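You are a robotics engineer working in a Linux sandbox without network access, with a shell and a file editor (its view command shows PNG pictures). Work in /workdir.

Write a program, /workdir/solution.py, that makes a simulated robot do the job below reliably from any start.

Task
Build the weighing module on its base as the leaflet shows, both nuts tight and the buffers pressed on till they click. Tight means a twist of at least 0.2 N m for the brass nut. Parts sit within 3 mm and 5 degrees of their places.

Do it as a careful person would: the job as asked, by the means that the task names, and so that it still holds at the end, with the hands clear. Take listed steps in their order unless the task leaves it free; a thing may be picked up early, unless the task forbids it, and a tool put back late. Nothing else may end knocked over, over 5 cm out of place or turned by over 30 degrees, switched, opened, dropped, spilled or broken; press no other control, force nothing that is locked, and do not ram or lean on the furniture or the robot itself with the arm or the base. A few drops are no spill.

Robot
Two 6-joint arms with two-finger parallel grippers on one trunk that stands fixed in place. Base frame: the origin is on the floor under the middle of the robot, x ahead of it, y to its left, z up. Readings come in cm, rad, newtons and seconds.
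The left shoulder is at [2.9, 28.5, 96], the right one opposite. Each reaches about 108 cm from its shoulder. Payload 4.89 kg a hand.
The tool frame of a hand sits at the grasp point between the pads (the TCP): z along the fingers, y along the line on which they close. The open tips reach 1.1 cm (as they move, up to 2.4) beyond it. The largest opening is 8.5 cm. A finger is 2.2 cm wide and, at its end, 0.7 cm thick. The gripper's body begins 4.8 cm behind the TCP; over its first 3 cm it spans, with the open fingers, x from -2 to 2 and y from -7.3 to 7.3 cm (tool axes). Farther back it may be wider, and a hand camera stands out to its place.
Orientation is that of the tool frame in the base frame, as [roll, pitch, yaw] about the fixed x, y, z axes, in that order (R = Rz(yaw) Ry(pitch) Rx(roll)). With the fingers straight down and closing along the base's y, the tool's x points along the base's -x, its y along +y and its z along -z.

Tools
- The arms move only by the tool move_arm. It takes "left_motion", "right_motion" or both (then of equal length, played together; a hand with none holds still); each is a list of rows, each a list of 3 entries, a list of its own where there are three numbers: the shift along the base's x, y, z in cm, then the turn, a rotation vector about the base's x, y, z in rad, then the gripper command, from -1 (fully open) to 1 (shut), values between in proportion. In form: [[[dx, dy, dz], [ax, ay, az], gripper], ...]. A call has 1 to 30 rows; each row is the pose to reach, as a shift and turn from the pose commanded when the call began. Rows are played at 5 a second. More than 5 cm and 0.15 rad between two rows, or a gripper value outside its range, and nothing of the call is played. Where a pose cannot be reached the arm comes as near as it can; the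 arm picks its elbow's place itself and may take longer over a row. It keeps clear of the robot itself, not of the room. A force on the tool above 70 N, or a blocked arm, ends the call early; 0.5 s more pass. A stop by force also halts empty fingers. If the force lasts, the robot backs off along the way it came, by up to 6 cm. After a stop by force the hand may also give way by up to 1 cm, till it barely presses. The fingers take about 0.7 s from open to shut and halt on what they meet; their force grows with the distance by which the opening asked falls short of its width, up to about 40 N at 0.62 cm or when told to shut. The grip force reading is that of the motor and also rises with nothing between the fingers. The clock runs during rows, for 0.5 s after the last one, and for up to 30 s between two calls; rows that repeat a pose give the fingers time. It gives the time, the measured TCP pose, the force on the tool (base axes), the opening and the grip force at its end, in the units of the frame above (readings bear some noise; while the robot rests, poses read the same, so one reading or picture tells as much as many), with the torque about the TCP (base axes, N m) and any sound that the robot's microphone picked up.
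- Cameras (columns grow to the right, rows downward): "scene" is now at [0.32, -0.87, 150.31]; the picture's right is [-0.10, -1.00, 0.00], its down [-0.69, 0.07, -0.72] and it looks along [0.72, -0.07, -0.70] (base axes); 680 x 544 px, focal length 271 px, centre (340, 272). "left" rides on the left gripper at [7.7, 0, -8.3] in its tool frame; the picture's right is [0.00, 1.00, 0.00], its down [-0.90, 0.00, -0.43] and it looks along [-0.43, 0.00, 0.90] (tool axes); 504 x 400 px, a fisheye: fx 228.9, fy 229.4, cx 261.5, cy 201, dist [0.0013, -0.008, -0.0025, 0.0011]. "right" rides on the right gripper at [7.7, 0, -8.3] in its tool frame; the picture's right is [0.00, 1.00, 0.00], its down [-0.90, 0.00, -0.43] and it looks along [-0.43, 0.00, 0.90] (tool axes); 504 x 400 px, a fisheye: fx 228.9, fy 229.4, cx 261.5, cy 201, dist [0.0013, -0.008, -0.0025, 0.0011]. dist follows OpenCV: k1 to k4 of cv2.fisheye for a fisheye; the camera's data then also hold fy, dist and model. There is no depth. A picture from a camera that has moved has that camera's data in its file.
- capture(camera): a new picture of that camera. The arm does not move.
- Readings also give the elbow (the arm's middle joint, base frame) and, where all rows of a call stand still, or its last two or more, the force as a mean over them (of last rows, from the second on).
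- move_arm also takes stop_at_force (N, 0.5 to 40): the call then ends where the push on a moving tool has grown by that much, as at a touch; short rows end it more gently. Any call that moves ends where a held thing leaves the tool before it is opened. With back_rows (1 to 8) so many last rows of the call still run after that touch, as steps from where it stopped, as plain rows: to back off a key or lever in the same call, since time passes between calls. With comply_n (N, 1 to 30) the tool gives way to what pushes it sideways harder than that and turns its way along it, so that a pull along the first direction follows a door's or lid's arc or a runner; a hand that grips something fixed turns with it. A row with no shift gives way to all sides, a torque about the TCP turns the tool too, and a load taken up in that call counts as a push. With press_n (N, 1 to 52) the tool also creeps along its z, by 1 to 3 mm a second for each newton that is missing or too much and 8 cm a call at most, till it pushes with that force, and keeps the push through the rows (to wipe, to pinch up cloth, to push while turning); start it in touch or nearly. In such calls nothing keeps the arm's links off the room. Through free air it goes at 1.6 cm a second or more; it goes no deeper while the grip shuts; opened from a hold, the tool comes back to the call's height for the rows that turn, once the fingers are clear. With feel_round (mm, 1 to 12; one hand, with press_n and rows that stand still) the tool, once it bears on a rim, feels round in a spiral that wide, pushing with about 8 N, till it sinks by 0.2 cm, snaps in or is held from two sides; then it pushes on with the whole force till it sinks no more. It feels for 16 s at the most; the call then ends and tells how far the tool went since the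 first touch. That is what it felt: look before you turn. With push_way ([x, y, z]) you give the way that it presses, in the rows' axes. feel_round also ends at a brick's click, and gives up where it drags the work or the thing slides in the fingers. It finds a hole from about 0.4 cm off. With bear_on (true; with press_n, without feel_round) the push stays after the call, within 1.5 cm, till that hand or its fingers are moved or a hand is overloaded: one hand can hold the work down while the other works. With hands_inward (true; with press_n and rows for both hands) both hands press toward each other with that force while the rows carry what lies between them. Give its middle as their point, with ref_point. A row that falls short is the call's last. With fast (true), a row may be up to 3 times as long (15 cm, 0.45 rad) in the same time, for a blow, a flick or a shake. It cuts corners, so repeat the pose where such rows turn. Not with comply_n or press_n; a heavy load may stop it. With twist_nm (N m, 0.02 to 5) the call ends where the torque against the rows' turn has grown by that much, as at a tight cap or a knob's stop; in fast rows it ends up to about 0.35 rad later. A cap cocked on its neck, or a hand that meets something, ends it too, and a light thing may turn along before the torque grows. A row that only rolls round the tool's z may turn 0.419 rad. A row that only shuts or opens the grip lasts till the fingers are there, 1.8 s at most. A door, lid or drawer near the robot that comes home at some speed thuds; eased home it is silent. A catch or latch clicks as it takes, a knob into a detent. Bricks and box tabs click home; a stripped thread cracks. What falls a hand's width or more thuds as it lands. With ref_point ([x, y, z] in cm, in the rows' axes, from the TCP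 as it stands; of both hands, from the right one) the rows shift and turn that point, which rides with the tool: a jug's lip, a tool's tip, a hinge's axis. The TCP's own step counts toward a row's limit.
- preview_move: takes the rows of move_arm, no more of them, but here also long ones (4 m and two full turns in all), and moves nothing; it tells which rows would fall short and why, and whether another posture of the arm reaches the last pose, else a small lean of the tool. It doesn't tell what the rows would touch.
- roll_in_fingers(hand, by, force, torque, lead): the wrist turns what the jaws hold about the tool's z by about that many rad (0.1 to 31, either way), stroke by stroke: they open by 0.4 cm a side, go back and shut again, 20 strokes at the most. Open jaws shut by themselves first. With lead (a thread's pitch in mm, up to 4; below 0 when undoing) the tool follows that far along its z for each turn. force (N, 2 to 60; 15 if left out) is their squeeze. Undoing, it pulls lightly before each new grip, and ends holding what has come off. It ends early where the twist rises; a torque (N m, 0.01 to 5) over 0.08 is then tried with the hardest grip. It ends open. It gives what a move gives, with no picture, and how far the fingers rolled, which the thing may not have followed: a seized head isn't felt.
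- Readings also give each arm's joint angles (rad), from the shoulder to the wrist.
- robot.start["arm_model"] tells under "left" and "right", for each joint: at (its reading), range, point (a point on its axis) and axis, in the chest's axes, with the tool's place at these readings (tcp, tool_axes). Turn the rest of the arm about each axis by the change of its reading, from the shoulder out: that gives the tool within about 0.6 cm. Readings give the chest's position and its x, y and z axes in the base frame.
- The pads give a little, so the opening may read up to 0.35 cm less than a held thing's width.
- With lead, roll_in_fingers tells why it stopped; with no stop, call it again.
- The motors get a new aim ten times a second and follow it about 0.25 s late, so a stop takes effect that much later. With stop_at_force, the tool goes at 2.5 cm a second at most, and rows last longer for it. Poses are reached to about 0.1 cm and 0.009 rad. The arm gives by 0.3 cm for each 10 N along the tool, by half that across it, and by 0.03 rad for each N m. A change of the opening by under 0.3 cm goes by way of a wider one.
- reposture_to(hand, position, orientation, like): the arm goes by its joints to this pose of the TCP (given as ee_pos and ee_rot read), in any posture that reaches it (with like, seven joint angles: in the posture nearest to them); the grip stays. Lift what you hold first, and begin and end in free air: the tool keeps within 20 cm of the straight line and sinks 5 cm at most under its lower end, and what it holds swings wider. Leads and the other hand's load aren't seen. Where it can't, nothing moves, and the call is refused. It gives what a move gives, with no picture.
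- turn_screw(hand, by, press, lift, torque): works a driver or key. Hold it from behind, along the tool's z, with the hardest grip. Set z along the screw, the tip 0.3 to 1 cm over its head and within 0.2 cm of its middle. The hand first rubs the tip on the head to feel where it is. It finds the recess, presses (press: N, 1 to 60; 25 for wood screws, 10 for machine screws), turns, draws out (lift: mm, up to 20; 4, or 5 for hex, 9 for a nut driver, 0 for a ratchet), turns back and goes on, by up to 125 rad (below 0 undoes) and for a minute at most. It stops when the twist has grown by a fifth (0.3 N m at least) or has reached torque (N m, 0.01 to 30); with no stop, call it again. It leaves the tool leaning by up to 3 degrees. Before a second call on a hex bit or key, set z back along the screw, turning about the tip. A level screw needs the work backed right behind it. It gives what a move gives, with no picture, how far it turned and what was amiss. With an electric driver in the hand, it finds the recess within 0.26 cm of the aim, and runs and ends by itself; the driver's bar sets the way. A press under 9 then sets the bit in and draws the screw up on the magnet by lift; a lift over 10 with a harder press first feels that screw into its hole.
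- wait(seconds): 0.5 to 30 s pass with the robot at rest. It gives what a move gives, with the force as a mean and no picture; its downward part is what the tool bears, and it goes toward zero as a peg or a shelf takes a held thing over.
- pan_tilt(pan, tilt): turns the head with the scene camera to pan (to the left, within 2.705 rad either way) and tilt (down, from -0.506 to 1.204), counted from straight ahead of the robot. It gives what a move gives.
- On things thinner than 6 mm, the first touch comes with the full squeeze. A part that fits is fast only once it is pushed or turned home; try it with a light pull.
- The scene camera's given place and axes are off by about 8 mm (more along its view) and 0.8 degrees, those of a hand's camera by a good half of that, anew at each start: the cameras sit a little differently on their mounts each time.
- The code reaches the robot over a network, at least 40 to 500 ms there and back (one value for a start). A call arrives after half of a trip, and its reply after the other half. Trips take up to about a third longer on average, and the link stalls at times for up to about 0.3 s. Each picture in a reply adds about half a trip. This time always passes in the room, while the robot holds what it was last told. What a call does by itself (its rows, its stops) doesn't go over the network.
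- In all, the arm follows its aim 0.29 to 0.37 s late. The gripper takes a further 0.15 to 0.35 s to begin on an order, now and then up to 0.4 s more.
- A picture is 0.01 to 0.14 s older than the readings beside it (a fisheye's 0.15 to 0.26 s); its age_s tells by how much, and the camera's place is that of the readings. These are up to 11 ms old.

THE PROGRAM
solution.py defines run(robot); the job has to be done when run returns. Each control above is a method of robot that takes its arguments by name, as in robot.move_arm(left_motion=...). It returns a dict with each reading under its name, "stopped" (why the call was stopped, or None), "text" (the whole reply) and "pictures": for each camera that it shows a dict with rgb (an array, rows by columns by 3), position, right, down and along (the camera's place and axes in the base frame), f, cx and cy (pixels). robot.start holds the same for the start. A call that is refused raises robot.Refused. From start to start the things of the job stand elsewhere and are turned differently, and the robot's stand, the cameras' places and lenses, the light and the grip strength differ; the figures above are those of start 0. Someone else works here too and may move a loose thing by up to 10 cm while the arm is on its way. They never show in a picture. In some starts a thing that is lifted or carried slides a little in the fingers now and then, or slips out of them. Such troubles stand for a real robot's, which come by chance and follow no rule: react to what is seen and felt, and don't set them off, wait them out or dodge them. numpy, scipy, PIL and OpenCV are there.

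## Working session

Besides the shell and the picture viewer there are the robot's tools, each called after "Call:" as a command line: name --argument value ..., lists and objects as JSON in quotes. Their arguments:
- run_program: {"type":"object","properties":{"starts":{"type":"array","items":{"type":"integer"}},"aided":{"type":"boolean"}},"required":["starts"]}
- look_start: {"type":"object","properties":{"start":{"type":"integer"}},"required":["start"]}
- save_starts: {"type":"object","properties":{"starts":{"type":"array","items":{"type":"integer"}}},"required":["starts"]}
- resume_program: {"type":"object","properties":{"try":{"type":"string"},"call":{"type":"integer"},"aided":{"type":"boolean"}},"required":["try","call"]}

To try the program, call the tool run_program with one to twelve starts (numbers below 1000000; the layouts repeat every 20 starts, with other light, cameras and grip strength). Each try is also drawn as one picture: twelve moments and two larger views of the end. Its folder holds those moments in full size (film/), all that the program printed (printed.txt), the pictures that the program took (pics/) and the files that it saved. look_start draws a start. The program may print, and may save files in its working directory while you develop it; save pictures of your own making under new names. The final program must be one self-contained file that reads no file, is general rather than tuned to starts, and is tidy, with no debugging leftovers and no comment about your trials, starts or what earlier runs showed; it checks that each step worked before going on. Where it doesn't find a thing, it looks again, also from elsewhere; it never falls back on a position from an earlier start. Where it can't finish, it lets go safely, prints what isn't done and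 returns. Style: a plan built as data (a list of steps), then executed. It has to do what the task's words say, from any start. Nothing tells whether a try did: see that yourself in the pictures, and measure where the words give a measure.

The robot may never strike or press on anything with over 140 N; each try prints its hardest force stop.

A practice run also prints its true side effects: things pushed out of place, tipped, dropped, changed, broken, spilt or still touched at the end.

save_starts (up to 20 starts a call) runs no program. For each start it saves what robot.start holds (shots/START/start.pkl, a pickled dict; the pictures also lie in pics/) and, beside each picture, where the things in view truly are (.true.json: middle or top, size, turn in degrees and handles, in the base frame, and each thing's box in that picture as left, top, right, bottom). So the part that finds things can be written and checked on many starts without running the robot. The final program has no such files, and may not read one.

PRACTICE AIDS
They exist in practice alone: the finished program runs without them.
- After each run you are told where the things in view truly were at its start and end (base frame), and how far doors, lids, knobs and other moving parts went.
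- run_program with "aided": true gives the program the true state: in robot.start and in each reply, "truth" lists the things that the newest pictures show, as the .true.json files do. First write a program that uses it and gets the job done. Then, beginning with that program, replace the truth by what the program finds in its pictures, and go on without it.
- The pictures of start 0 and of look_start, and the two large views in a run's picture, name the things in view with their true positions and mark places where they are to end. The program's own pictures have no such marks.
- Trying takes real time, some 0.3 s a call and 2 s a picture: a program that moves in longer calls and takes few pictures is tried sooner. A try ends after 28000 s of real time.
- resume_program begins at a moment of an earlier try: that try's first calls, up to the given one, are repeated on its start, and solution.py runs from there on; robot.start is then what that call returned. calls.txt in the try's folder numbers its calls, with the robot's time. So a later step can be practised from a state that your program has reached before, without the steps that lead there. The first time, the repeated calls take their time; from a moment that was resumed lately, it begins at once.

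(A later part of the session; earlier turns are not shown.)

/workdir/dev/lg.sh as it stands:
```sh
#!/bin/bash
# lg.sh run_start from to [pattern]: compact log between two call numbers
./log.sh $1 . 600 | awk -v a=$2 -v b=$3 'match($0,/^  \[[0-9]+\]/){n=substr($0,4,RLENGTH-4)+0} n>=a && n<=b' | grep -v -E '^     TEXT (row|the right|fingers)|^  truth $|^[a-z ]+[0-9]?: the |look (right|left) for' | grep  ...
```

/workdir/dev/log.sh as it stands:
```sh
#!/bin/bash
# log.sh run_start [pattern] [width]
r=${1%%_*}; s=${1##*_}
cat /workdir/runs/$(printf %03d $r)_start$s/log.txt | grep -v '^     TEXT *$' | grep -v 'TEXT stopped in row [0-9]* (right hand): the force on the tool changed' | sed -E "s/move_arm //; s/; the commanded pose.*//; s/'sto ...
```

Call:
run_program --starts '[0,1,2,3,4,6,7,8,9,10,12,13]' --aided true

```text
start 0: the program ran to its end; ended at 314 s after 128 calls; force stops 0; side effects: none; picture: runs/018_start0/film.png
truly, at the start (base frame, cm): spacer block middle [85.7, 14.9, 74.5], turned 116.0 degrees; load cell middle [74.1, 14.0, 76.5], turned -130.0 degrees; spacer block middle [73.4, -0.3, 74.5], turned -56.0 degrees; pan carrier middle [99.1, 19.9, 74.9], turned 83.0 degrees; weighing pan middle [80.4, -41.2, 75.0], turned -178.0 degrees; brass nut middle [74.5, -30.4, 74.8], turned -87.0 degrees; brass nut middle [69.9, -18.9, 74.8], turned -58.0 degrees; pan buffer middle [94.8, 5.8, 75.5], turned 69.0 degrees; pan buffer middle [75.8, -7.5, 75.5], turned -76.0 degrees; pan buffer middle [67.9, -10.2, 75.5], turned -147.0 degrees; pan buffer middle [65.1, -32.4, 75.5], turned 86.0 degrees; module base middle [85.2, -11.0, 76.7], turned -90.0 degrees; white plug middle [70.1, -65.0, 74.7], turned -90.0 degrees
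truly, at the end (base frame, cm): spacer block middle [85.7, 14.9, 74.5], turned 116.0 degrees; load cell middle [85.2, -8.9, 78.9], turned -90.0 degrees; spacer block middle [85.2, -4.8, 75.9], turned 90.0 degrees; pan carrier middle [99.1, 19.9, 74.9], turned 83.0 degrees; weighing pan middle [80.4, -41.2, 75.0], turned -178.0 degrees; brass nut middle [74.5, -30.4, 74.8], turned -87.0 degrees; brass nut middle [69.9, -18.9, 74.8], turned -58.0 degrees; pan buffer middle [94.8, 5.8, 75.5], turned 69.0 degrees; pan buffer middle [75.5, -7.5, 75.5], turned -76.0 degrees; pan buffer middle [67.9, -10.2, 75.5], turned -147.0 degrees; pan buffer middle [65.1, -32.4, 75.5], turned 86.0 degrees; white plug middle [70.1, -65.0, 74.7], turned -90.0 degrees; yellow plug middle [66.2, -70.0, 74.7], turned -90.0 degrees; green plug middle [77.9, -65.0, 74.7], turned -90.0 degrees; red plug middle [74.0, -70.0, 74.7], turned -90.0 degrees
drops {'load cell': 1}
!! Trouble in line_up at call 76: forced drop
load cell: forced drop
Not done: []
calls 128 pictures 38 cpu 37 real 505

start 1: the program ran to its end; ended at 375 s after 130 calls; force stops 0; side effects: none; picture: runs/018_start1/film.png
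truly, at the start (base frame, cm): spacer block middle [95.3, -20.9, 74.5], turned 96.0 degrees; load cell middle [69.7, 12.6, 76.5], turned 124.0 degrees; spacer block middle [71.0, -14.3, 74.5], turned -115.0 degrees; pan carrier middle [87.5, 16.0, 74.9], turned 10.0 degrees; weighing pan middle [88.2, -32.5, 75.0], turned -87.0 degrees; brass nut middle [67.5, -2.8, 74.8], turned -97.0 degrees; brass nut middle [98.7, -34.4, 74.8], turned -67.0 degrees; pan buffer middle [65.2, -40.4, 75.5], turned 164.0 degrees; pan buffer middle [78.1, -24.5, 75.5], turned 97.0 degrees; pan buffer middle [86.6, -47.4, 75.5], turned -54.0 degrees; pan buffer middle [68.6, -34.7, 75.5], turned 43.0 degrees; white plug middle [70.1, -65.0, 74.7], turned -90.0 degrees; yellow plug middle [66.2, -70.0, 74.7], turned -90.0 degrees; green plug middle [77.9, -65.0, 74.7], turned -90.0 degrees; red plug middle [74.0, -70.0, 74.7], turned -90.0 degrees; blue plug middle [81.8, -70.0, 74.7], turned -90.0 degrees
truly, at the end (base frame, cm): spacer block middle [95.3, -20.9, 74.5], turned 96.0 degrees; load cell middle [85.2, -9.0, 78.9], turned -90.0 degrees; spacer block middle [85.1, -4.9, 75.9], turned -90.0 degrees; pan carrier middle [87.5, 16.0, 74.9], turned 10.0 degrees; weighing pan middle [88.2, -32.5, 75.0], turned -87.0 degrees; brass nut middle [67.5, -2.8, 74.8], turned -97.0 degrees; brass nut middle [98.7, -34.4, 74.8], turned -67.0 degrees; pan buffer middle [65.2, -40.4, 75.5], turned 164.0 degrees; pan buffer middle [78.1, -24.5, 75.5], turned 97.0 degrees; pan buffer middle [86.6, -47.4, 75.5], turned -54.0 degrees; pan buffer middle [68.6, -34.7, 75.5], turned 43.0 degrees; white plug middle [70.1, -65.0, 74.7], turned -90.0 degrees; yellow plug middle [66.2, -70.0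, 74.7], turned -90.0 degrees; green plug middle [77.9, -65.0, 74.7], turned -90.0 degrees; red plug middle [74.0, -70.0, 74.7], turned -90.0 degrees
drops {'load cell': 1}
!! Trouble in line_up at call 76: forced drop
load cell: forced drop
Not done: []
calls 130 pictures 39 cpu 116 real 680

start 2: the program ran to its end; ended at 398 s after 156 calls; force stops 0; side effects: none; picture: runs/018_start2/film.png
truly, at the start (base frame, cm): spacer block middle [71.2, -8.7, 74.5], turned -132.0 degrees; load cell middle [68.8, 10.7, 76.5], turned -86.0 degrees; spacer block middle [65.4, -1.3, 74.5], turned 11.0 degrees; pan carrier middle [88.1, 12.6, 74.9], turned -26.0 degrees; weighing pan middle [91.5, -35.7, 75.0], turned 18.0 degrees; brass nut middle [96.6, -14.0, 74.8], turned 143.0 degrees; brass nut middle [82.2, -50.2, 74.8], turned -138.0 degrees; pan buffer middle [79.0, -38.8, 75.5], turned -77.0 degrees; pan buffer middle [71.5, -20.6, 75.5], turned -108.0 degrees; pan buffer middle [67.7, -30.8, 75.5], turned -79.0 degrees; pan buffer middle [72.4, -25.7, 75.5], turned -32.0 degrees; module base middle [85.2, -11.0, 76.7], turned -90.0 degrees; white plug middle [70.1, -65.0, 74.7], turned -90.0 degrees; yellow plug middle [66.2, -70.0, 74.7], turned -90.0 degrees
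truly, at the end (base frame, cm): spacer block middle [70.1, -8.7, 74.5], turned -130.0 degrees; load cell middle [85.2, -9.1, 78.9], turned -90.0 degrees; spacer block middle [85.3, -4.8, 75.9], turned 90.0 degrees; pan carrier middle [88.1, 12.6, 74.9], turned -26.0 degrees; weighing pan middle [91.5, -35.7, 75.0], turned 18.0 degrees; brass nut middle [96.6, -14.0, 74.8], turned 143.0 degrees; brass nut middle [82.2, -50.2, 74.8], turned -138.0 degrees; pan buffer middle [79.0, -38.8, 75.5], turned -77.0 degrees; pan buffer middle [71.5, -20.6, 75.5], turned -108.0 degrees; pan buffer middle [67.7, -30.8, 75.5], turned -79.0 degrees; pan buffer middle [72.4, -25.7, 75.5], turned -32.0 degrees; white plug middle [70.1, -65.0, 74.7], turned -90.0 degrees; yellow plug middle [66.2, -70.0, 74.7], turned -90.0 degrees; green plug middle [77.9, -65.0, 74.7], turned -90.0 degrees; red plug middle [74.0, -70.0, 74.7], turned -90.0 degrees
drops {'load cell': 1}
!! Trouble in travel at call 50: the hand was stopped on its way: stopped in row 19 (right hand): the held thing left the tool; the commanded pose is now the measured one
lower spacer: the hand was stopped on its way: stopped in row 19 (right hand): the held thing left the tool; the commanded pose is now the measured one
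!! Trouble in line_up at call 119: forced drop
load cell: forced drop
Not done: []
calls 156 pictures 45 cpu 43 real 617

start 3: the program ran to its end; ended at 204 s after 86 calls; force stops 0; side effects: none; picture: runs/018_start3/film.png
truly, at the start (base frame, cm): spacer block middle [92.4, 13.4, 74.5], turned 103.0 degrees; load cell middle [69.7, 11.7, 76.5], turned 120.0 degrees; spacer block middle [68.6, -1.2, 74.5], turned -139.0 degrees; pan carrier middle [82.8, 3.9, 74.9], turned 98.0 degrees; weighing pan middle [82.8, -43.6, 75.0], turned 167.0 degrees; brass nut middle [96.2, -18.2, 74.8], turned 13.0 degrees; brass nut middle [67.9, -19.2, 74.8], turned 50.0 degrees; pan buffer middle [99.6, -10.1, 75.5], turned -158.0 degrees; pan buffer middle [74.4, -9.4, 75.5], turned -61.0 degrees; pan buffer middle [94.9, -42.8, 75.5], turned 149.0 degrees; pan buffer middle [68.4, -40.9, 75.5], turned -12.0 degrees; white plug middle [70.1, -70.1, 74.7], turned -90.0 degrees; yellow plug middle [66.2, -75.1, 74.7], turned -90.0 degrees; green plug middle [77.9, -70.1, 74.7], turned -90.0 degrees; red plug middle [74.0, -75.1, 74.7], turned -90.0 degrees; module base middle [85.2, -16.0, 76.7], turned -90.0 degrees
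truly, at the end (base frame, cm): spacer block middle [92.4, 13.4, 74.5], turned 103.0 degrees; load cell middle [85.1, -14.0, 78.9], turned -90.0 degrees; spacer block middle [85.2, -9.9, 75.9], turned -90.0 degrees; pan carrier middle [82.8, 3.9, 74.9], turned 98.0 degrees; weighing pan middle [82.8, -43.6, 75.0], turned 167.0 degrees; brass nut middle [96.2, -18.2, 74.8], turned 13.0 degrees; brass nut middle [67.9, -19.2, 74.8], turned 50.0 degrees; pan buffer middle [99.6, -10.1, 75.5], turned -158.0 degrees; pan buffer middle [74.4, -9.4, 75.5], turned -61.0 degrees; pan buffer middle [94.9, -42.8, 75.5], turned 149.0 degrees; pan buffer middle [68.4, -40.9, 75.5], turned -12.0 degrees; white plug middle [70.1, -70.1, 74.7], turned -90.0 degrees; yellow plug middle [66.2, -75.1, 74.7], turned -90.0 degrees; green plug middle [77.9, -70.1, 74.7], turned -90.0 degrees; red plug middle [74.0, -75.1, 74.7], turned -90.0 degrees
drops {}
Not done: []
calls 86 pictures 27 cpu 23 real 330

start 4: the program ran to its end; ended at 211 s after 88 calls; force stops 0; side effects: none; picture: runs/018_start4/film.png
truly, at the start (base frame, cm): spacer block middle [67.3, -0.6, 74.5], turned 124.0 degrees; load cell middle [76.0, 8.7, 76.5], turned 114.0 degrees; spacer block middle [92.7, 5.4, 74.5], turned 176.0 degrees; pan carrier middle [94.2, 18.6, 74.9], turned -162.0 degrees; weighing pan middle [91.0, -33.3, 75.0], turned -72.0 degrees; brass nut middle [92.6, -53.8, 74.8], turned 173.0 degrees; brass nut middle [72.2, -46.3, 74.8], turned 139.0 degrees; pan buffer middle [74.4, -23.8, 75.5], turned -19.0 degrees; pan buffer middle [76.0, -33.5, 75.5], turned -82.0 degrees; pan buffer middle [69.8, -10.8, 75.5], turned 90.0 degrees; pan buffer middle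 [73.3, -5.2, 75.5], turned 174.0 degrees; module base middle [85.2, -11.0, 76.7], turned -90.0 degrees; white plug middle [70.1, -65.0, 74.7], turned -90.0 degrees
truly, at the end (base frame, cm): spacer block middle [85.3, -4.8, 75.9], turned -90.0 degrees; load cell middle [85.2, -9.0, 78.9], turned -90.0 degrees; spacer block middle [92.7, 5.4, 74.5], turned 176.0 degrees; pan carrier middle [94.2, 18.6, 74.9], turned -162.0 degrees; weighing pan middle [91.0, -33.3, 75.0], turned -72.0 degrees; brass nut middle [92.6, -53.8, 74.8], turned 173.0 degrees; brass nut middle [72.2, -46.3, 74.8], turned 139.0 degrees; pan buffer middle [74.4, -23.8, 75.5], turned -19.0 degrees; pan buffer middle [76.0, -33.5, 75.5], turned -82.0 degrees; pan buffer middle [69.8, -10.8, 75.5], turned 90.0 degrees; pan buffer middle [73.3, -5.2, 75.5], turned 174.0 degrees; white plug middle [70.1, -65.0, 74.7], turned -90.0 degrees; yellow plug middle [66.2, -70.0, 74.7], turned -90.0 degrees; green plug middle [77.9, -65.0, 74.7], turned -90.0 degrees; red plug middle [74.0, -70.0, 74.7], turned -90.0 degrees
drops {}
Not done: []
calls 88 pictures 27 cpu 23 real 358

start 6: the program ran to its end; ended at 287 s after 122 calls; force stops 0; side effects: none; picture: runs/018_start6/film.png
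truly, at the start (base frame, cm): spacer block middle [71.6, 15.2, 74.5], turned -84.0 degrees; load cell middle [73.8, -16.0, 76.5], turned 100.0 degrees; spacer block middle [71.8, 0.0, 74.5], turned -9.0 degrees; pan carrier middle [88.7, 4.4, 74.9], turned 124.0 degrees; weighing pan middle [96.3, -48.6, 75.0], turned -146.0 degrees; brass nut middle [78.0, -49.6, 74.8], turned -52.0 degrees; brass nut middle [74.4, -27.9, 74.8], turned 136.0 degrees; pan buffer middle [96.6, -16.2, 75.5], turned 56.0 degrees; pan buffer middle [69.3, -27.5, 75.5], turned 76.0 degrees; pan buffer middle [77.6, -41.2, 75.5], turned 84.0 degrees; pan buffer middle [65.9, -39.7, 75.5], turned -61.0 degrees
truly, at the end (base frame, cm): spacer block middle [71.6, 15.2, 74.5], turned -84.0 degrees; load cell middle [85.3, -14.0, 78.9], turned -90.0 degrees; spacer block middle [85.2, -9.9, 75.9], turned -90.0 degrees; pan carrier middle [88.7, 4.4, 74.9], turned 124.0 degrees; weighing pan middle [96.3, -48.6, 75.0], turned -146.0 degrees; brass nut middle [78.0, -49.6, 74.8], turned -52.0 degrees; brass nut middle [74.4, -27.9, 74.8], turned 136.0 degrees; pan buffer middle [96.6, -16.2, 75.5], turned 56.0 degrees; pan buffer middle [69.3, -27.5, 75.5], turned 76.0 degrees; pan buffer middle [77.6, -41.2, 75.5], turned 84.0 degrees; pan buffer middle [65.9, -39.7, 75.5], turned -61.0 degrees; white plug middle [70.1, -70.0, 74.7], turned -90.0 degrees; yellow plug middle [66.2, -75.0, 74.7], turned -90.0 degrees; green plug middle [77.9, -70.0, 74.7], turned -90.0 degrees; red plug middle [74.0, -75.0, 74.7], turned -90.0 degrees
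drops {'lower spacer': 1}
!! Trouble in line_up at call 52: forced drop
lower spacer: forced drop
Not done: []
calls 122 pictures 39 cpu 28 real 466

start 7: the program ran to its end; ended at 376 s after 144 calls; force stops 0; side effects: none; picture: runs/018_start7/film.png
truly, at the start (base frame, cm): spacer block middle [70.0, -30.5, 74.5], turned 149.0 degrees; load cell middle [74.5, 6.7, 76.5], turned 94.0 degrees; spacer block middle [68.7, -12.4, 74.5], turned 1.0 degrees; pan carrier middle [91.2, 9.5, 74.9], turned -82.0 degrees; weighing pan middle [86.8, -41.1, 75.0], turned 95.0 degrees; brass nut middle [96.1, -8.0, 74.8], turned 147.0 degrees; brass nut middle [66.7, -41.1, 74.8], turned 168.0 degrees; pan buffer middle [68.0, -25.2, 75.5], turned -111.0 degrees; pan buffer middle [69.2, -17.3, 75.5], turned -173.0 degrees; pan buffer middle [90.2, -24.4, 75.5], turned 154.0 degrees; pan buffer middle [77.2, -43.3, 75.5], turned -11.0 degrees; module base middle [85.2, -11.0, 76.7], turned -90.0 degrees; white plug middle [70.1, -65.0, 74.7], turned -90.0 degrees; yellow plug middle [66.2, -70.0, 74.7], turned -90.0 degrees
truly, at the end (base frame, cm): spacer block middle [85.3, -4.8, 75.9], turned -90.0 degrees; load cell middle [85.3, -9.0, 78.9], turned -89.0 degrees; spacer block middle [68.7, -12.4, 74.5], turned 1.0 degrees; pan carrier middle [91.2, 9.5, 74.9], turned -82.0 degrees; weighing pan middle [86.8, -41.1, 75.0], turned 95.0 degrees; brass nut middle [96.1, -8.0, 74.8], turned 147.0 degrees; brass nut middle [66.7, -41.1, 74.8], turned 168.0 degrees; pan buffer middle [68.0, -25.2, 75.5], turned -111.0 degrees; pan buffer middle [69.2, -17.3, 75.5], turned -173.0 degrees; pan buffer middle [90.2, -24.4, 75.5], turned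 154.0 degrees; pan buffer middle [77.2, -43.3, 75.5], turned -11.0 degrees; white plug middle [70.1, -65.0, 74.7], turned -90.0 degrees; yellow plug middle [66.2, -70.0, 74.7], turned -90.0 degrees; green plug middle [77.9, -65.0, 74.7], turned -90.0 degrees; red plug middle [74.0, -70.0, 74.7], turned -90.0 degrees
drops {'load cell': 1}
!! Trouble in line_up at call 77: forced drop
load cell: forced drop
Not done: []
calls 144 pictures 42 cpu 50 real 611

start 8: the program ran to its end; ended at 269 s after 113 calls; force stops 0; side effects: none; picture: runs/018_start8/film.png
truly, at the start (base frame, cm): spacer block middle [68.5, 9.3, 74.5], turned -163.0 degrees; load cell middle [69.0, -19.0, 76.5], turned -23.0 degrees; spacer block middle [73.8, -6.4, 74.5], turned 124.0 degrees; pan carrier middle [85.4, 9.7, 74.9], turned 161.0 degrees; weighing pan middle [90.5, -38.9, 75.0], turned -153.0 degrees; brass nut middle [74.5, -46.7, 74.8], turned -155.0 degrees; brass nut middle [65.5, -37.7, 74.8], turned 44.0 degrees; pan buffer middle [93.7, -0.9, 75.5], turned 170.0 degrees; pan buffer middle [86.3, -54.6, 75.5], turned 116.0 degrees; pan buffer middle [99.3, -13.8, 75.5], turned 174.0 degrees; pan buffer middle [70.5, -30.4, 75.5], turned 52.0 degrees; white plug middle [70.1, -70.0, 74.7], turned -90.0 degrees; yellow plug middle [66.2, -75.0, 74.7], turned -90.0 degrees; green plug middle [77.9, -70.0, 74.7], turned -90.0 degrees; red plug middle [74.0, -75.0, 74.7], turned -90.0 degrees; module base middle [85.2, -16.0, 76.7], turned -90.0 degrees
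truly, at the end (base frame, cm): spacer block middle [85.2, -9.9, 75.9], turned -91.0 degrees; load cell middle [85.3, -13.9, 78.9], turned -89.0 degrees; spacer block middle [66.6, -6.8, 74.5], turned 132.0 degrees; pan carrier middle [85.4, 9.7, 74.9], turned 161.0 degrees; weighing pan middle [90.5, -38.9, 75.0], turned -153.0 degrees; brass nut middle [74.5, -46.7, 74.8], turned -155.0 degrees; brass nut middle [65.5, -37.7, 74.8], turned 44.0 degrees; pan buffer middle [93.7, -0.9, 75.5], turned 170.0 degrees; pan buffer middle [86.3, -54.6, 75.5], turned 116.0 degrees; pan buffer middle [99.3, -13.8, 75.5], turned 174.0 degrees; pan buffer middle [70.5, -30.4, 75.5], turned 52.0 degrees; white plug middle [70.1, -70.0, 74.7], turned -90.0 degrees; yellow plug middle [66.2, -75.0, 74.7], turned -90.0 degrees; green plug middle [77.9, -70.0, 74.7], turned -90.0 degrees; red plug middle [74.0, -75.0, 74.7], turned -90.0 degrees
drops {'lower spacer': 1}
!! Trouble in line_up at call 52: forced drop
lower spacer: forced drop
Not done: []
calls 113 pictures 35 cpu 28 real 433

start 9: the program ran to its end; ended at 211 s after 88 calls; force stops 0; side effects: none; picture: runs/018_start9/film.png
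truly, at the start (base frame, cm): spacer block middle [72.4, -21.9, 74.5], turned 171.0 degrees; load cell middle [75.2, 12.1, 76.5], turned -106.0 degrees; spacer block middle [91.3, 20.1, 74.5], turned -44.0 degrees; pan carrier middle [90.7, 9.6, 74.9], turned -90.0 degrees; weighing pan middle [87.3, -32.6, 75.0], turned 178.0 degrees; brass nut middle [67.1, -38.0, 74.8], turned 84.0 degrees; brass nut middle [74.0, -9.9, 74.8], turned 81.0 degrees; pan buffer middle [82.4, -43.7, 75.5], turned -27.0 degrees; pan buffer middle [65.8, -27.5, 75.5], turned 142.0 degrees; pan buffer middle [72.5, -3.5, 75.5], turned -157.0 degrees; pan buffer middle [88.6, -45.3, 75.5], turned -83.0 degrees; white plug middle [70.1, -65.1, 74.7], turned -90.0 degrees; green plug middle [77.9, -65.1, 74.7], turned -90.0 degrees; yellow plug middle [66.2, -70.1, 74.7], turned -90.0 degrees; red plug middle [74.0, -70.1, 74.7], turned -90.0 degrees; blue plug middle [81.8, -70.1, 74.7], turned -90.0 degrees
truly, at the end (base frame, cm): spacer block middle [85.3, -5.0, 75.9], turned -90.0 degrees; load cell middle [85.1, -9.1, 78.9], turned -90.0 degrees; spacer block middle [91.3, 20.1, 74.5], turned -44.0 degrees; pan carrier middle [90.7, 9.6, 74.9], turned -90.0 degrees; weighing pan middle [87.3, -32.6, 75.0], turned 178.0 degrees; brass nut middle [67.1, -38.0, 74.8], turned 84.0 degrees; brass nut middle [74.0, -9.9, 74.8], turned 81.0 degrees; pan buffer middle [82.4, -43.7, 75.5], turned -27.0 degrees; pan buffer middle [65.8, -27.5, 75.5], turned 142.0 degrees; pan buffer middle [72.5, -3.5, 75.5], turned -157.0 degrees; pan buffer middle [88.6, -45.3, 75.5], turned -83.0 degrees; white plug middle [70.1, -65.1, 74.7], turned -90.0 degrees; yellow plug middle [66.2, -70.1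, 74.7], turned -90.0 degrees; green plug middle [77.9, -65.1, 74.7], turned -90.0 degrees; red plug middle [74.0, -70.1, 74.7], turned -90.0 degrees
drops {}
Not done: []
calls 88 pictures 27 cpu 24 real 359

start 10: the program ran to its end; ended at 267 s after 107 calls; force stops 0; side effects: none; picture: runs/018_start10/film.png
truly, at the start (base frame, cm): spacer block middle [96.1, 0.0, 74.5], turned 179.0 degrees; load cell middle [72.2, 2.1, 76.5], turned -101.0 degrees; spacer block middle [85.7, 23.7, 74.5], turned -154.0 degrees; pan carrier middle [91.0, 12.1, 74.9], turned 34.0 degrees; weighing pan middle [86.0, -40.8, 75.0], turned -69.0 degrees; brass nut middle [81.1, -27.7, 74.8], turned -157.0 degrees; brass nut middle [97.5, -34.0, 74.8], turned 153.0 degrees; pan buffer middle [66.1, -22.1, 75.5], turned -51.0 degrees; pan buffer middle [66.4, -6.0, 75.5], turned 50.0 degrees; pan buffer middle [76.4, -25.9, 75.5], turned -144.0 degrees; pan buffer middle [75.2, -18.2, 75.5], turned -121.0 degrees; white plug middle [70.1, -65.0, 74.7], turned -90.0 degrees; green plug middle [77.9, -65.0, 74.7], turned -90.0 degrees; yellow plug middle [66.2, -70.0, 74.7], turned -90.0 degrees; red plug middle [74.0, -70.0, 74.7], turned -90.0 degrees
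truly, at the end (base frame, cm): spacer block middle [96.1, 0.0, 74.5], turned 179.0 degrees; load cell middle [85.2, -9.0, 78.9], turned -90.0 degrees; spacer block middle [85.2, -4.9, 75.9], turned -90.0 degrees; pan carrier middle [91.0, 12.1, 74.9], turned 34.0 degrees; weighing pan middle [86.0, -40.8, 75.0], turned -69.0 degrees; brass nut middle [81.1, -27.7, 74.8], turned -157.0 degrees; brass nut middle [97.5, -34.0, 74.8], turned 153.0 degrees; pan buffer middle [66.1, -22.1, 75.5], turned -51.0 degrees; pan buffer middle [66.4, -6.0, 75.5], turned 50.0 degrees; pan buffer middle [76.4, -25.9, 75.5], turned -144.0 degrees; pan buffer middle [75.2, -18.2, 75.5], turned -121.0 degrees; white plug middle [70.1, -65.0, 74.7], turned -90.0 degrees; yellow plug middle [66.2, -70.0, 74.7], turned -90.0 degrees; green plug middle [77.9, -65.0, 74.7], turned -90.0 degrees; red plug middle [74.0, -70.0, 74.7], turned -90.0 degrees
drops {}
Not done: []
calls 107 pictures 31 cpu 26 real 441

start 12: the program ran to its end; ended at 447 s after 159 calls; force stops 0; side effects: none; picture: runs/018_start12/film.png
truly, at the start (base frame, cm): spacer block middle [75.9, -9.8, 74.5], turned 97.0 degrees; load cell middle [74.3, 18.1, 76.5], turned 142.0 degrees; spacer block middle [84.4, 11.5, 74.5], turned 2.0 degrees; pan carrier middle [98.1, 17.9, 74.9], turned 134.0 degrees; weighing pan middle [82.6, -45.4, 75.0], turned -44.0 degrees; brass nut middle [73.4, -29.4, 74.8], turned -118.0 degrees; brass nut middle [75.0, -20.8, 74.8], turned 103.0 degrees; pan buffer middle [89.7, -24.8, 75.5], turned -120.0 degrees; pan buffer middle [80.6, -18.1, 75.5], turned -31.0 degrees; pan buffer middle [80.2, -30.5, 75.5], turned -137.0 degrees; pan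 buffer middle [104.8, -26.0, 75.5], turned 56.0 degrees; white plug middle [75.1, -65.0, 74.7], turned -90.0 degrees; yellow plug middle [71.2, -70.0, 74.7], turned -90.0 degrees; green plug middle [82.9, -65.0, 74.7], turned -90.0 degrees; red plug middle [79.0, -70.0, 74.7], turned -90.0 degrees; blue plug middle [86.8, -70.0, 74.7], turned -90.0 degrees
truly, at the end (base frame, cm): spacer block middle [90.2, -5.0, 75.9], turned -89.0 degrees; load cell middle [90.3, -9.1, 78.9], turned -89.0 degrees; spacer block middle [84.4, 11.5, 74.5], turned 2.0 degrees; pan carrier middle [98.1, 17.9, 74.9], turned 134.0 degrees; weighing pan middle [82.6, -45.4, 75.0], turned -44.0 degrees; brass nut middle [73.4, -29.4, 74.8], turned -118.0 degrees; brass nut middle [75.0, -20.8, 74.8], turned 103.0 degrees; pan buffer middle [89.7, -24.8, 75.5], turned -120.0 degrees; pan buffer middle [80.6, -18.1, 75.5], turned -31.0 degrees; pan buffer middle [80.2, -30.5, 75.5], turned -137.0 degrees; white plug middle [75.1, -65.0, 74.7], turned -90.0 degrees; yellow plug middle [71.2, -70.0, 74.7], turned -90.0 degrees; red plug middle [79.0, -70.0, 74.7], turned -90.0 degrees
drops {'load cell': 1}
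!! Trouble in line_up at call 76: forced drop
load cell: forced drop
Not done: []
calls 159 pictures 46 cpu 51 real 684

start 13: the program ran to its end; ended at 353 s after 144 calls; force stops 0; side effects: none; picture: runs/018_start13/film.png
truly, at the start (base frame, cm): spacer block middle [69.7, -10.0, 74.5], turned 156.0 degrees; load cell middle [76.6, 7.6, 76.5], turned -81.0 degrees; spacer block middle [73.8, -18.0, 74.5], turned -41.0 degrees; pan carrier middle [95.3, -0.4, 74.9], turned 118.0 degrees; weighing pan middle [82.4, -57.5, 75.0], turned 50.0 degrees; brass nut middle [75.1, -30.1, 74.8], turned 2.0 degrees; brass nut middle [88.3, -42.4, 74.8], turned -117.0 degrees; pan buffer middle [102.7, -23.8, 75.5], turned -40.0 degrees; pan buffer middle [82.9, -38.0, 75.5], turned -94.0 degrees; pan buffer middle [79.7, -26.7, 75.5], turned 98.0 degrees; pan buffer middle [77.5, -45.4, 75.5], turned -115.0 degrees
truly, at the end (base frame, cm): spacer block middle [82.2, -8.1, 74.5], turned 133.0 degrees; load cell middle [90.1, -19.2, 78.9], turned -90.0 degrees; spacer block middle [90.1, -15.0, 75.9], turned 91.0 degrees; pan carrier middle [95.3, -0.4, 74.9], turned 118.0 degrees; weighing pan middle [82.4, -57.5, 75.0], turned 50.0 degrees; brass nut middle [75.1, -30.1, 74.8], turned 2.0 degrees; brass nut middle [88.3, -42.4, 74.8], turned -117.0 degrees; pan buffer middle [102.7, -23.8, 75.5], turned -40.0 degrees; pan buffer middle [82.9, -38.0, 75.5], turned -94.0 degrees; pan buffer middle [79.7, -26.7, 75.5], turned 98.0 degrees; pan buffer middle [77.5, -45.4, 75.5], turned -115.0 degrees; white plug middle [75.1, -75.1, 74.7], turned -90.0 degrees
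drops {'lower spacer': 1}
!! Trouble in line_up at call 52: forced drop
lower spacer: forced drop
!! Trouble in slip at call 112: the load cell did not go onto its pins
load cell: the load cell did not go onto its pins
Not done: []
calls 144 pictures 42 cpu 37 real 628
```

```bash
cd /workdir/dev; for s in 0 1 2 6 7 8 12 13; do echo "--- $s"; ./log.sh 18_$s 'FORCED|study|SEARCH|dragged|choose.*MOVE|put down|pick False|sight False|base moved' 210 | sed -E 's/spacer block|load cell//'; done
```

```text
--- 0
  FORCED DROP  (77.42,-10.77,83.53) yaw -91.5 tilt 23.8 in base [-0.2 -7.8  9.5]
  [80] look right for study
  study  [ 78.5 -10.7] True centre [ 78.29 -10.81  78.29] (77.77,-10.75,75.80) yaw -95.9 tilt 11.9 up [-0.01 -0.21  0.98] s1.16 fallen TRUTH [78.2, -10.8, 78.2] yaw -96.0 tilt 13
  choose right MOVE  (77.77,-10.75,75.80) yaw -95.9 tilt 11.9 cost 3.30 lean 0.21 w 3.0 open 4.8
  put down; astray []
--- 1
  FORCED DROP  (75.98,-8.04,83.87) yaw -119.5 tilt 19.0 in base [-2.9 -9.1  9.8]
  [80] look right for study
  study  [76.8 -7.8] True centre [76.11 -7.94 76.59] (76.11,-7.94,74.04) yaw -91.8 tilt 0.0 up [0. 0. 1.] s1.05 stands TRUTH [76.2, -7.9, 76.5] yaw -91.0 tilt 0
  dragged  [76.1 -7.9 76.6] -> [76.1 -7.9 76.6]
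  [98] look right for study
  study  [76.1 -7.9] True centre [ 73.72 -12.97  76.59] (73.72,-12.97,74.04) yaw -94.1 tilt 0.0 up [0. 0. 1.] s1.11 stands TRUTH [73.8, -12.9, 76.5] yaw -94.0 tilt 0
--- 2
  [54] look right for study
  study  [85.2 -4.8] True centre [81.61 -4.01 75.93] (81.62,-4.01,75.43) yaw 75.6 tilt 0.5 up [ 0.01 -0.01  1.  ] s0.92 fallen TRUTH [71.2, -8.7, 74.5] yaw -132.0 tilt 0; [81.6, -4.1, 75.9] yaw 76.0
  choose left MOVE  (81.62,-4.01,75.43) yaw 75.6 tilt 0.5 cost 3.49 lean 0.01 w 4.4 open 6.2
  put down; astray []
  FORCED DROP  (77.25,-6.43,83.26) yaw -89.2 tilt 20.4 in base [-4.5 -8.   9.3]
  [123] look right for study
  study  [78.2 -6.4] True centre [73.72 -4.26 76.55] (73.72,-4.26,74.00) yaw -75.9 tilt 0.0 up [0. 0. 1.] s1.22 stands TRUTH [73.7, -4.3, 76.5] yaw -76.0 tilt 0
--- 6
  FORCED DROP  (80.05,-5.69,82.29) yaw -128.1 tilt 10.5 in base [-10.3  -5.2   8.3]
  [56] look right for study
  [66] look right for study
  study  [80.1 -5.8] True centre [79.78  2.66 74.52] (79.78,2.66,74.02) yaw -94.3 tilt 0.0 up [0. 0. 1.] s0.90 stands TRUTH [71.6, 15.2, 74.5] yaw -84.0 tilt 0; [79.7, 2.7, 74.5] yaw -94.0 tilt 180
--- 7
  FORCED DROP  (84.26,-4.83,82.05) yaw -38.6 tilt 19.6 in base [-6.2 -0.9  8. ]
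  [81] look right for study
  study  [84.9 -5.3] True centre [ 81.56 -10.54  77.01] (83.27,-8.65,76.98) yaw -42.1 tilt 89.3 up [-0.    1.    0.01] s0.88 fallen TRUTH [81.6, -10.5, 76.9] yaw -42.0 tilt 90
  choose left MOVE  (83.27,-8.65,76.98) yaw -42.1 tilt 89.3 cost 7.24 lean 0.01 w 2.2 open 4.0
  put down; astray ['(73.02,9.66,75.08) yaw 0.2 tilt 41.1']
  [109] look right for study
  study  [73.  8.] True centre [73.12 10.03 76.57] (73.12,10.03,74.02) yaw 0.7 tilt 0.0 up [0. 0. 1.] s1.02 stands TRUTH [73.2, 10.0, 76.5] yaw 1.0 tilt 0
  base moved (0.27,0.02,0.00) yaw 0.3 tilt 0.0
  base moved (-0.28,-0.02,0.00) yaw -0.3 tilt 0.0
--- 8
  FORCED DROP  (79.05,-3.01,82.62) yaw 65.7 tilt 17.2 in base [-12.9  -6.2   8.6]
  [56] look right for study
  study  [79.2 -3.1] True centre [80.76  0.08 74.52] (80.76,0.08,74.02) yaw -75.6 tilt 0.0 up [0. 0. 1.] s0.91 stands TRUTH [80.7, 0.0, 74.5] yaw -76.0 tilt 180; [73.8, -6.4, 74.5] yaw 124.0 tilt 0
  sight False (74.04,-6.48,74.02) yaw 124.4 tilt 0.0
  base moved (0.29,0.05,0.00) yaw 0.4 tilt 0.0
  base moved (-0.26,-0.05,0.00) yaw -0.3 tilt 0.0
--- 12
  base moved (0.24,-0.02,0.00) yaw 0.2 tilt 0.0
  base moved (-0.23,0.01,0.00) yaw -0.2 tilt 0.0
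  FORCED DROP  (81.22,1.16,81.93) yaw -142.0 tilt 9.4 in base [-12.1  -9.    7.9]
  [80] look right for study
  study  [81.5  0.9] True centre [82.14 -0.39 75.57] (81.82,2.14,75.57) yaw -172.5 tilt 90.0 up [-0. -1. -0.] s0.88 fallen TRUTH [82.1, -0.4, 75.5] yaw -173.0 tilt 90
  choose right MOVE  (81.82,2.14,75.57) yaw -172.5 tilt 90.0 cost 7.53 lean 0.00 w 2.35 open 4.2
  put down; astray ['(80.41,6.32,75.02) yaw 0.3 tilt 41.2']
  [109] look left for study
  study  [80.4  8. ] True centre [80.39  5.61 76.71] (80.45,6.29,74.25) yaw -0.1 tilt 15.6 up [0.02 0.27 0.96] s0.91 fallen TRUTH [80.4, 5.8, 76.5] yaw 0.0 tilt 0
  choose right MOVE  (80.45,6.29,74.25) yaw -0.1 tilt 15.6 cost 2.82 lean 0.27 w 3.0 open 4.8
  put down; astray []
  base moved (0.21,-0.04,0.00) yaw -0.0 tilt 0.0
  base moved (-0.24,0.04,0.00) yaw 0.3 tilt 0.0
--- 13
  FORCED DROP  (83.25,-15.08,83.30) yaw -113.0 tilt 17.2 in base [-6.  -6.9  9.3]
  [56] look right for study
  study  [ 83.4 -15.1] True centre [82.24 -8.19 74.5 ] (82.24,-8.19,74.00) yaw -47.6 tilt 0.0 up [0. 0. 1.] s0.94 stands TRUTH [82.2, -8.1, 74.5] yaw 133.0 tilt 0; [73.8, -18.0, 74.5] yaw -41.0 tilt
  sight False (73.82,-18.13,74.00) yaw 138.3 tilt 0.0
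  pick False 4.81
  put down; astray []
  base moved (0.08,-0.10,0.00) yaw 0.4 tilt 0.0
```

```bash
cd /workdir/dev && for s in 0 1 2 3 4 6 7 8 9 10 12 13; do echo "$s: $(./log.sh 18_$s 'lower gap|feel_round|inspect l' 400 | sed -E 's/.*lower gap/gap/; s/.*feel_round.*M=(\[[^]]*\]).*/FEEL/; s/.*inspect (lower spacer|load cell) err ([^s]*) score ([0-9.]+).*/=> \2 s\3;/' | tr '\n' ' ')"; done; ./lg.sh 18_13 104 130 . 190
```

```text
0: gap 2.81 FEEL => (-0.05,-0.09,0.16) yaw -0.3 tilt 0.0 s0.96; gap 1.88 FEEL => (-0.05,-0.02,0.21) yaw -0.3 tilt 1.0 s0.85; 
1: gap 2.75 FEEL => (-0.08,0.04,0.08) yaw -0.3 tilt 0.0 s0.92; gap 1.89 FEEL => (-0.02,0.02,0.24) yaw -0.3 tilt 2.2 s0.78; 
2: gap 2.76 FEEL => (-0.06,0.07,0.05) yaw 0.1 tilt 0.0 s0.96; gap 1.86 FEEL => (0.06,0.05,0.09) yaw -0.1 tilt 0.3 s0.90; 
3: gap 2.82 FEEL => (-0.03,0.03,0.10) yaw -0.1 tilt 0.0 s0.96; gap 0.09 => (-0.00,-0.06,0.09) yaw -0.1 tilt 0.8 s0.86; 
4: gap 2.81 FEEL => (-0.06,0.02,0.10) yaw -0.4 tilt 0.0 s0.91; gap 1.89 FEEL => (-0.03,-0.03,0.20) yaw -0.3 tilt 0.7 s0.87; 
6: gap 4.13 FEEL => (0.04,-0.03,0.14) yaw -0.1 tilt 0.0 s0.91; gap 1.88 FEEL => (0.05,0.09,0.16) yaw -0.1 tilt 1.3 s0.87; 
7: gap 2.74 FEEL => (-0.05,0.04,0.19) yaw -0.1 tilt 0.0 s0.91; gap 3.12 FEEL FEEL => (-0.00,0.13,0.13) yaw 0.9 tilt 1.5 s0.75; 
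8: gap 0.02 => (0.05,0.01,0.12) yaw -0.9 tilt 0.0 s0.95; gap 1.82 FEEL => (-0.07,0.14,0.11) yaw 0.5 tilt 1.4 s0.81; 
9: gap 2.80 FEEL => (0.02,0.03,0.05) yaw 0.1 tilt 0.0 s0.95; gap 1.89 FEEL => (-0.00,-0.06,0.14) yaw -0.4 tilt 0.7 s0.85; 
10: gap 2.80 FEEL => (0.01,-0.03,0.13) yaw 0.0 tilt 0.0 s0.89; gap 1.90 FEEL => (0.05,0.04,0.14) yaw -0.2 tilt 0.9 s0.76; 
12: gap 0.08 => (0.05,0.01,0.15) yaw 0.7 tilt 0.0 s0.90; gap 1.86 FEEL => (0.04,0.14,0.12) yaw 0.2 tilt 1.8 s0.86; 
13: gap 2.82 FEEL => (0.01,0.04,0.04) yaw 0.2 tilt 0.0 s0.91; gap 2.80 FEEL FEEL FEEL gap 1.85 FEEL => (0.04,0.03,0.12) yaw -0.2 tilt 0.5 s0.90; 
  truth load cell [90.2,-18.9,84.1] yaw -91.0 tilt 0
  hold moved [-0.072  0.007 -0.047] [-0.    -0.001  0.005] agree 0.82 0.71 centre [ 90.17 -18.96  84.15]
  [105] t252 r [90.16,-15.03,82.86] r[3.136,0.001,-1.567] F=[-0.13,0.05,-2.27] M=[0.09,0.0,-0.02] w=3.01  
  truth load cell [90.1,-19.1,82.8] yaw -90.0 tilt 0
  hold moved [ 0.003 -0.    -0.015] [ 0.    -0.002  0.   ] agree 0.84 0.71 centre [ 90.11 -19.17  82.85]
  [107] t253 r [90.17,-15.13,82.62] r[-3.138,-0.007,-1.567] F=[0.24,0.01,-2.31] M=[0.09,0.04,-0.02] w=3.01  
  [108] t256 r {saf: 6} [90.17,-15.24,81.73] r[-3.14,-0.004,-1.576] F=[0.4,-1.1,-2.2] M=[0.08,-0.03,0.02] w=3.01 row 11: FORCE
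  lower gap 2.80
  [109] t262 r {FEEL10 3} [90.12,-14.85,80.76] r[-3.136,-0.04,-1.578] F=[0.11,-0.54,4.6] M=[0.0,-0.02,-0.04] w=3.01 row 2: SANK
  [110] t269 r {FEEL10 3} [90.2,-14.83,80.6] r[-3.121,-0.049,-1.565] F=[-1.31,0.42,5.73] M=[-0.1,0.01,0.01] w=3.01 row 2: SANK
  [111] t274 r {FEEL10 3} [90.22,-14.82,80.6] r[-3.126,-0.054,-1.574] F=[-1.28,-0.05,5.61] M=[-0.02,0.03,0.02] w=3.01 row 2: SANK
  [112] t277 r [90.39,-14.83,82.73] r[-3.126,-0.051,-1.574] F=[-0.1,-0.27,-1.66] M=[0.08,0.03,0.0] w=3.01  
!! Trouble in slip at call 112: the load cell did not go onto its pins
== load cell (checkpoint 112)
  [113] t280 r [77.04,-15.67,78.97] r[-3.142,-0.007,-1.959] F=[-0.08,-0.18,-2.37] M=[0.11,-0.05,-0.01] w=3.01  
  truth load cell [75.3,-19.8,78.2] yaw -112.0 tilt 11
  hold moved [-0.163 -0.001  0.723] [ 0.001 -0.211 -0.004] agree 0.90 0.71 centre [ 75.33 -19.84  78.23]
  [115] t281 r [77.17,-15.3,78.6] r[-3.141,-0.211,-1.958] F=[-0.12,-0.38,-2.03] M=[0.1,-0.03,-0.01] w=3.01  
  [116] t285 r {saf: 4} [77.24,-15.41,76.52] r[-3.141,-0.211,-1.958] F=[0.2,-0.5,-2.4] M=[0.07,-0.01,0.03] w=3.01 row 12: FORCE
  [117] t286 r [77.25,-15.42,76.53] r[-3.141,-0.211,-1.967] F=[0.12,0.08,-0.3] M=[-0.01,-0.03,-0.02] w=4.17  
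  [118] t288 r [77.39,-15.08,78.01] r[-3.141,-0.211,-1.967] F=[0.2,0.0,-0.12] M=[0.0,0.02,-0.02] w=4.17  
  [119] t290 r [77.57,-14.35,81.45] r[-3.141,-0.211,-1.967] F=[-0.15,0.07,0.2] M=[0.0,0.0,0.01] w=4.17  
  truth load cell [75.5,-19.6,76.5] yaw -112.0 tilt 0
  sight True (75.51,-19.62,74.00) yaw -112.7 tilt 0.0
  put down; astray []
  choose right direct load cell (75.51,-19.62,74.00) yaw -112.7 tilt 0.0 cost 1.17 lean 0.00 w 3.0 open 4.8
  [121] t293 r [77.07,-15.84,81.67] r[3.14,-0.005,-1.967] F=[-0.1,0.12,0.24] M=[0.0,0.01,-0.01] w=4.17  
  [122] t295 r [77.07,-15.84,81.67] r[3.14,-0.005,-1.967] F=[-0.03,0.02,0.35] M=[0.01,-0.01,-0.02] w=4.76  
  truth load cell [75.5,-19.6,76.5] yaw -112.0 tilt 0
  sight True (75.49,-19.64,74.00) yaw -112.7 tilt 0.0
  [124] t297 r [77.08,-15.83,81.58] r[3.14,-0.005,-1.967] F=[-0.12,-0.24,-0.31] M=[0.02,0.01,0.03] w=4.76  
  [125] t301 r {saf: 8} [77.06,-15.95,76.61] r[3.14,-0.005,-1.967] F=[-0.1,-0.07,-0.02] M=[0.0,-0.03,-0.02] w=4.76  
  truth load cell [75.5,-19.6,76.5] yaw -112.0 tilt 0
  sight True (75.48,-19.64,74.00) yaw -112.7 tilt 0.0
  [127] t304 r [77.05,-15.95,76.62] r[3.14,-0.003,-1.967] F=[-0.16,-0.15,0.18] M=[0.1,-0.03,0.02] w=3.0  
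  [128] t306 r {saf: 12} [77.1,-15.96,78.64] r[3.14,0.0,-1.967] F=[-0.21,0.25,-1.84] M=[0.1,0.0,-0.01] w=3.0  
  pick True 3.0
== line_up load cell (checkpoint 128)
  [129] t309 r [90.11,-15.06,84.2] r[-3.136,0.002,-1.572] F=[0.15,0.04,-1.79] M=[0.08,-0.01,0.0] w=3.0  
  truth load cell [90.1,-19.0,84.1] yaw -90.0 tilt 0
  hold moved [-0.071 -0.008 -0.033] [ 0.001 -0.003  0.001] agree 0.84 0.71 centre [ 90.09 -19.07  84.18]
```

```bash
cd /workdir; ls; ls dev; wc -l dev/p*.py; cat dev/e6.py; cat dev/build.py
```

```text
dev
pics
runs
shots
solution.py
start0
tools_list.py
v
bak17
build.py
c1.py
c2.py
c3.py
c4.py
c5.py
c6.py
c7.py
calib0.py
cam.py
col.py
devtail.py
dims.py
e1.py
e2.py
e3.py
e4.py
e5.py
e6.py
layouts.py
lg.sh
lib.py
log.sh
motion0.py
p1_geom.py
p2_parts.py
p3_vision.py
p4_arm.py
p5_bench.py
p5_locate.py
p6_plan.py
p7_job.py
p8_run.py
show.py
t1.py
t10.py
t11.py
t12.py
t13.py
t14.py
t15.py
t16.py
t2.py
t3.py
t4.py
t5.py
t6.py
t7.py
t8.py
t9.py
zoom.py
  209 dev/p1_geom.py
  181 dev/p2_parts.py
  348 dev/p3_vision.py
  137 dev/p4_arm.py
  132 dev/p5_bench.py
  102 dev/p5_locate.py
  294 dev/p6_plan.py
  555 dev/p7_job.py
    9 dev/p8_run.py
 1967 total
def with_drops(job, steps, drops, seed):
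    """drops: step name -> number of forced drops"""
    rng, travel = np.random.default_rng(seed), Job.travel
    def dropping(s, arm, goal):
        if arm.held and arm.gripping and drops.get(s.step_name, 0) > 0 and sys._getframe(1).f_code.co_name == 'line_up':
            drops[s.step_name] -= 1
            way = way_to(s.bench, arm, goal)
            k = max(1, int(len(way) * rng.uniform(0.55, 0.95)))
            lean = rng.normal(size=2) * 0.2
            arm.move(*way[:k], arm.within_reach(shifted(way[k - 1], dz=1.5) @ frame(turn=(*lean, 0))), step=3.0)
            print('  FORCED DROP', arm.held.kind.name, _d(arm.aim @ arm.held.pose), 'in base', apply(inverse(s.bench.built['base'].pose), (arm.aim @ arm.held.pose)[:3, 3]).round(1))
            arm.work_fingers(FULL_OPENING); arm.move(shifted(arm.aim, dz=4)); arm.work_fingers(0)
            raise Trouble('forced drop')
        return travel(s, arm, goal)
    Job.travel = dropping
    undone = list(steps)
    try:
        if job.attempt('prepare', job.prepare, 3):
            while undone:
                job.step_name = undone[0].name
                if not job.attempt(undone[0].name, lambda: job.fit_part(undone[0]), 7): break
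                undone.pop(0)
    finally:
        job.finish()
        print('Not done:', [s.name for s in undone])
def experiment(job):
    seed = int(abs(job.robot.start['right_ee_pos'][0] * 100 + job.robot.start['left_ee_pos'][1] * 1000))
    drops = [{}, {'load cell': 1}, {'lower spacer': 1}, {'load cell': 1}][seed % 4]
    print('drops', drops)
    with_drops(job, PLAN[:2], drops, seed)
import sys,glob,re
# build.py final | dev [exp.py] [checkpoint] [-q]
src=''.join(open(f).read() for f in sorted(glob.glob('/workdir/dev/p[0-9]_*.py')))
a=[x for x in sys.argv[1:] if x!='-q']
if a[0]=='dev':
    ck=a[2] if len(a)>2 else None
    src+=f"\nVERBOSE={'-q' not in sys.argv}\nRESUME={ck!r}\nCALL0={int(re.search(r'ck_(\d+)',ck).group(1)) if ck else 0}\n"+open('/workdir/dev/devtail.py').read()
    if len(a)>1 and a[1]!='-': src+=open(a[1]).read()
compile(src,'solution.py','exec')
open('/workdir/solution.py','w').write(src)
print(len(src.splitlines()),'lines')
```

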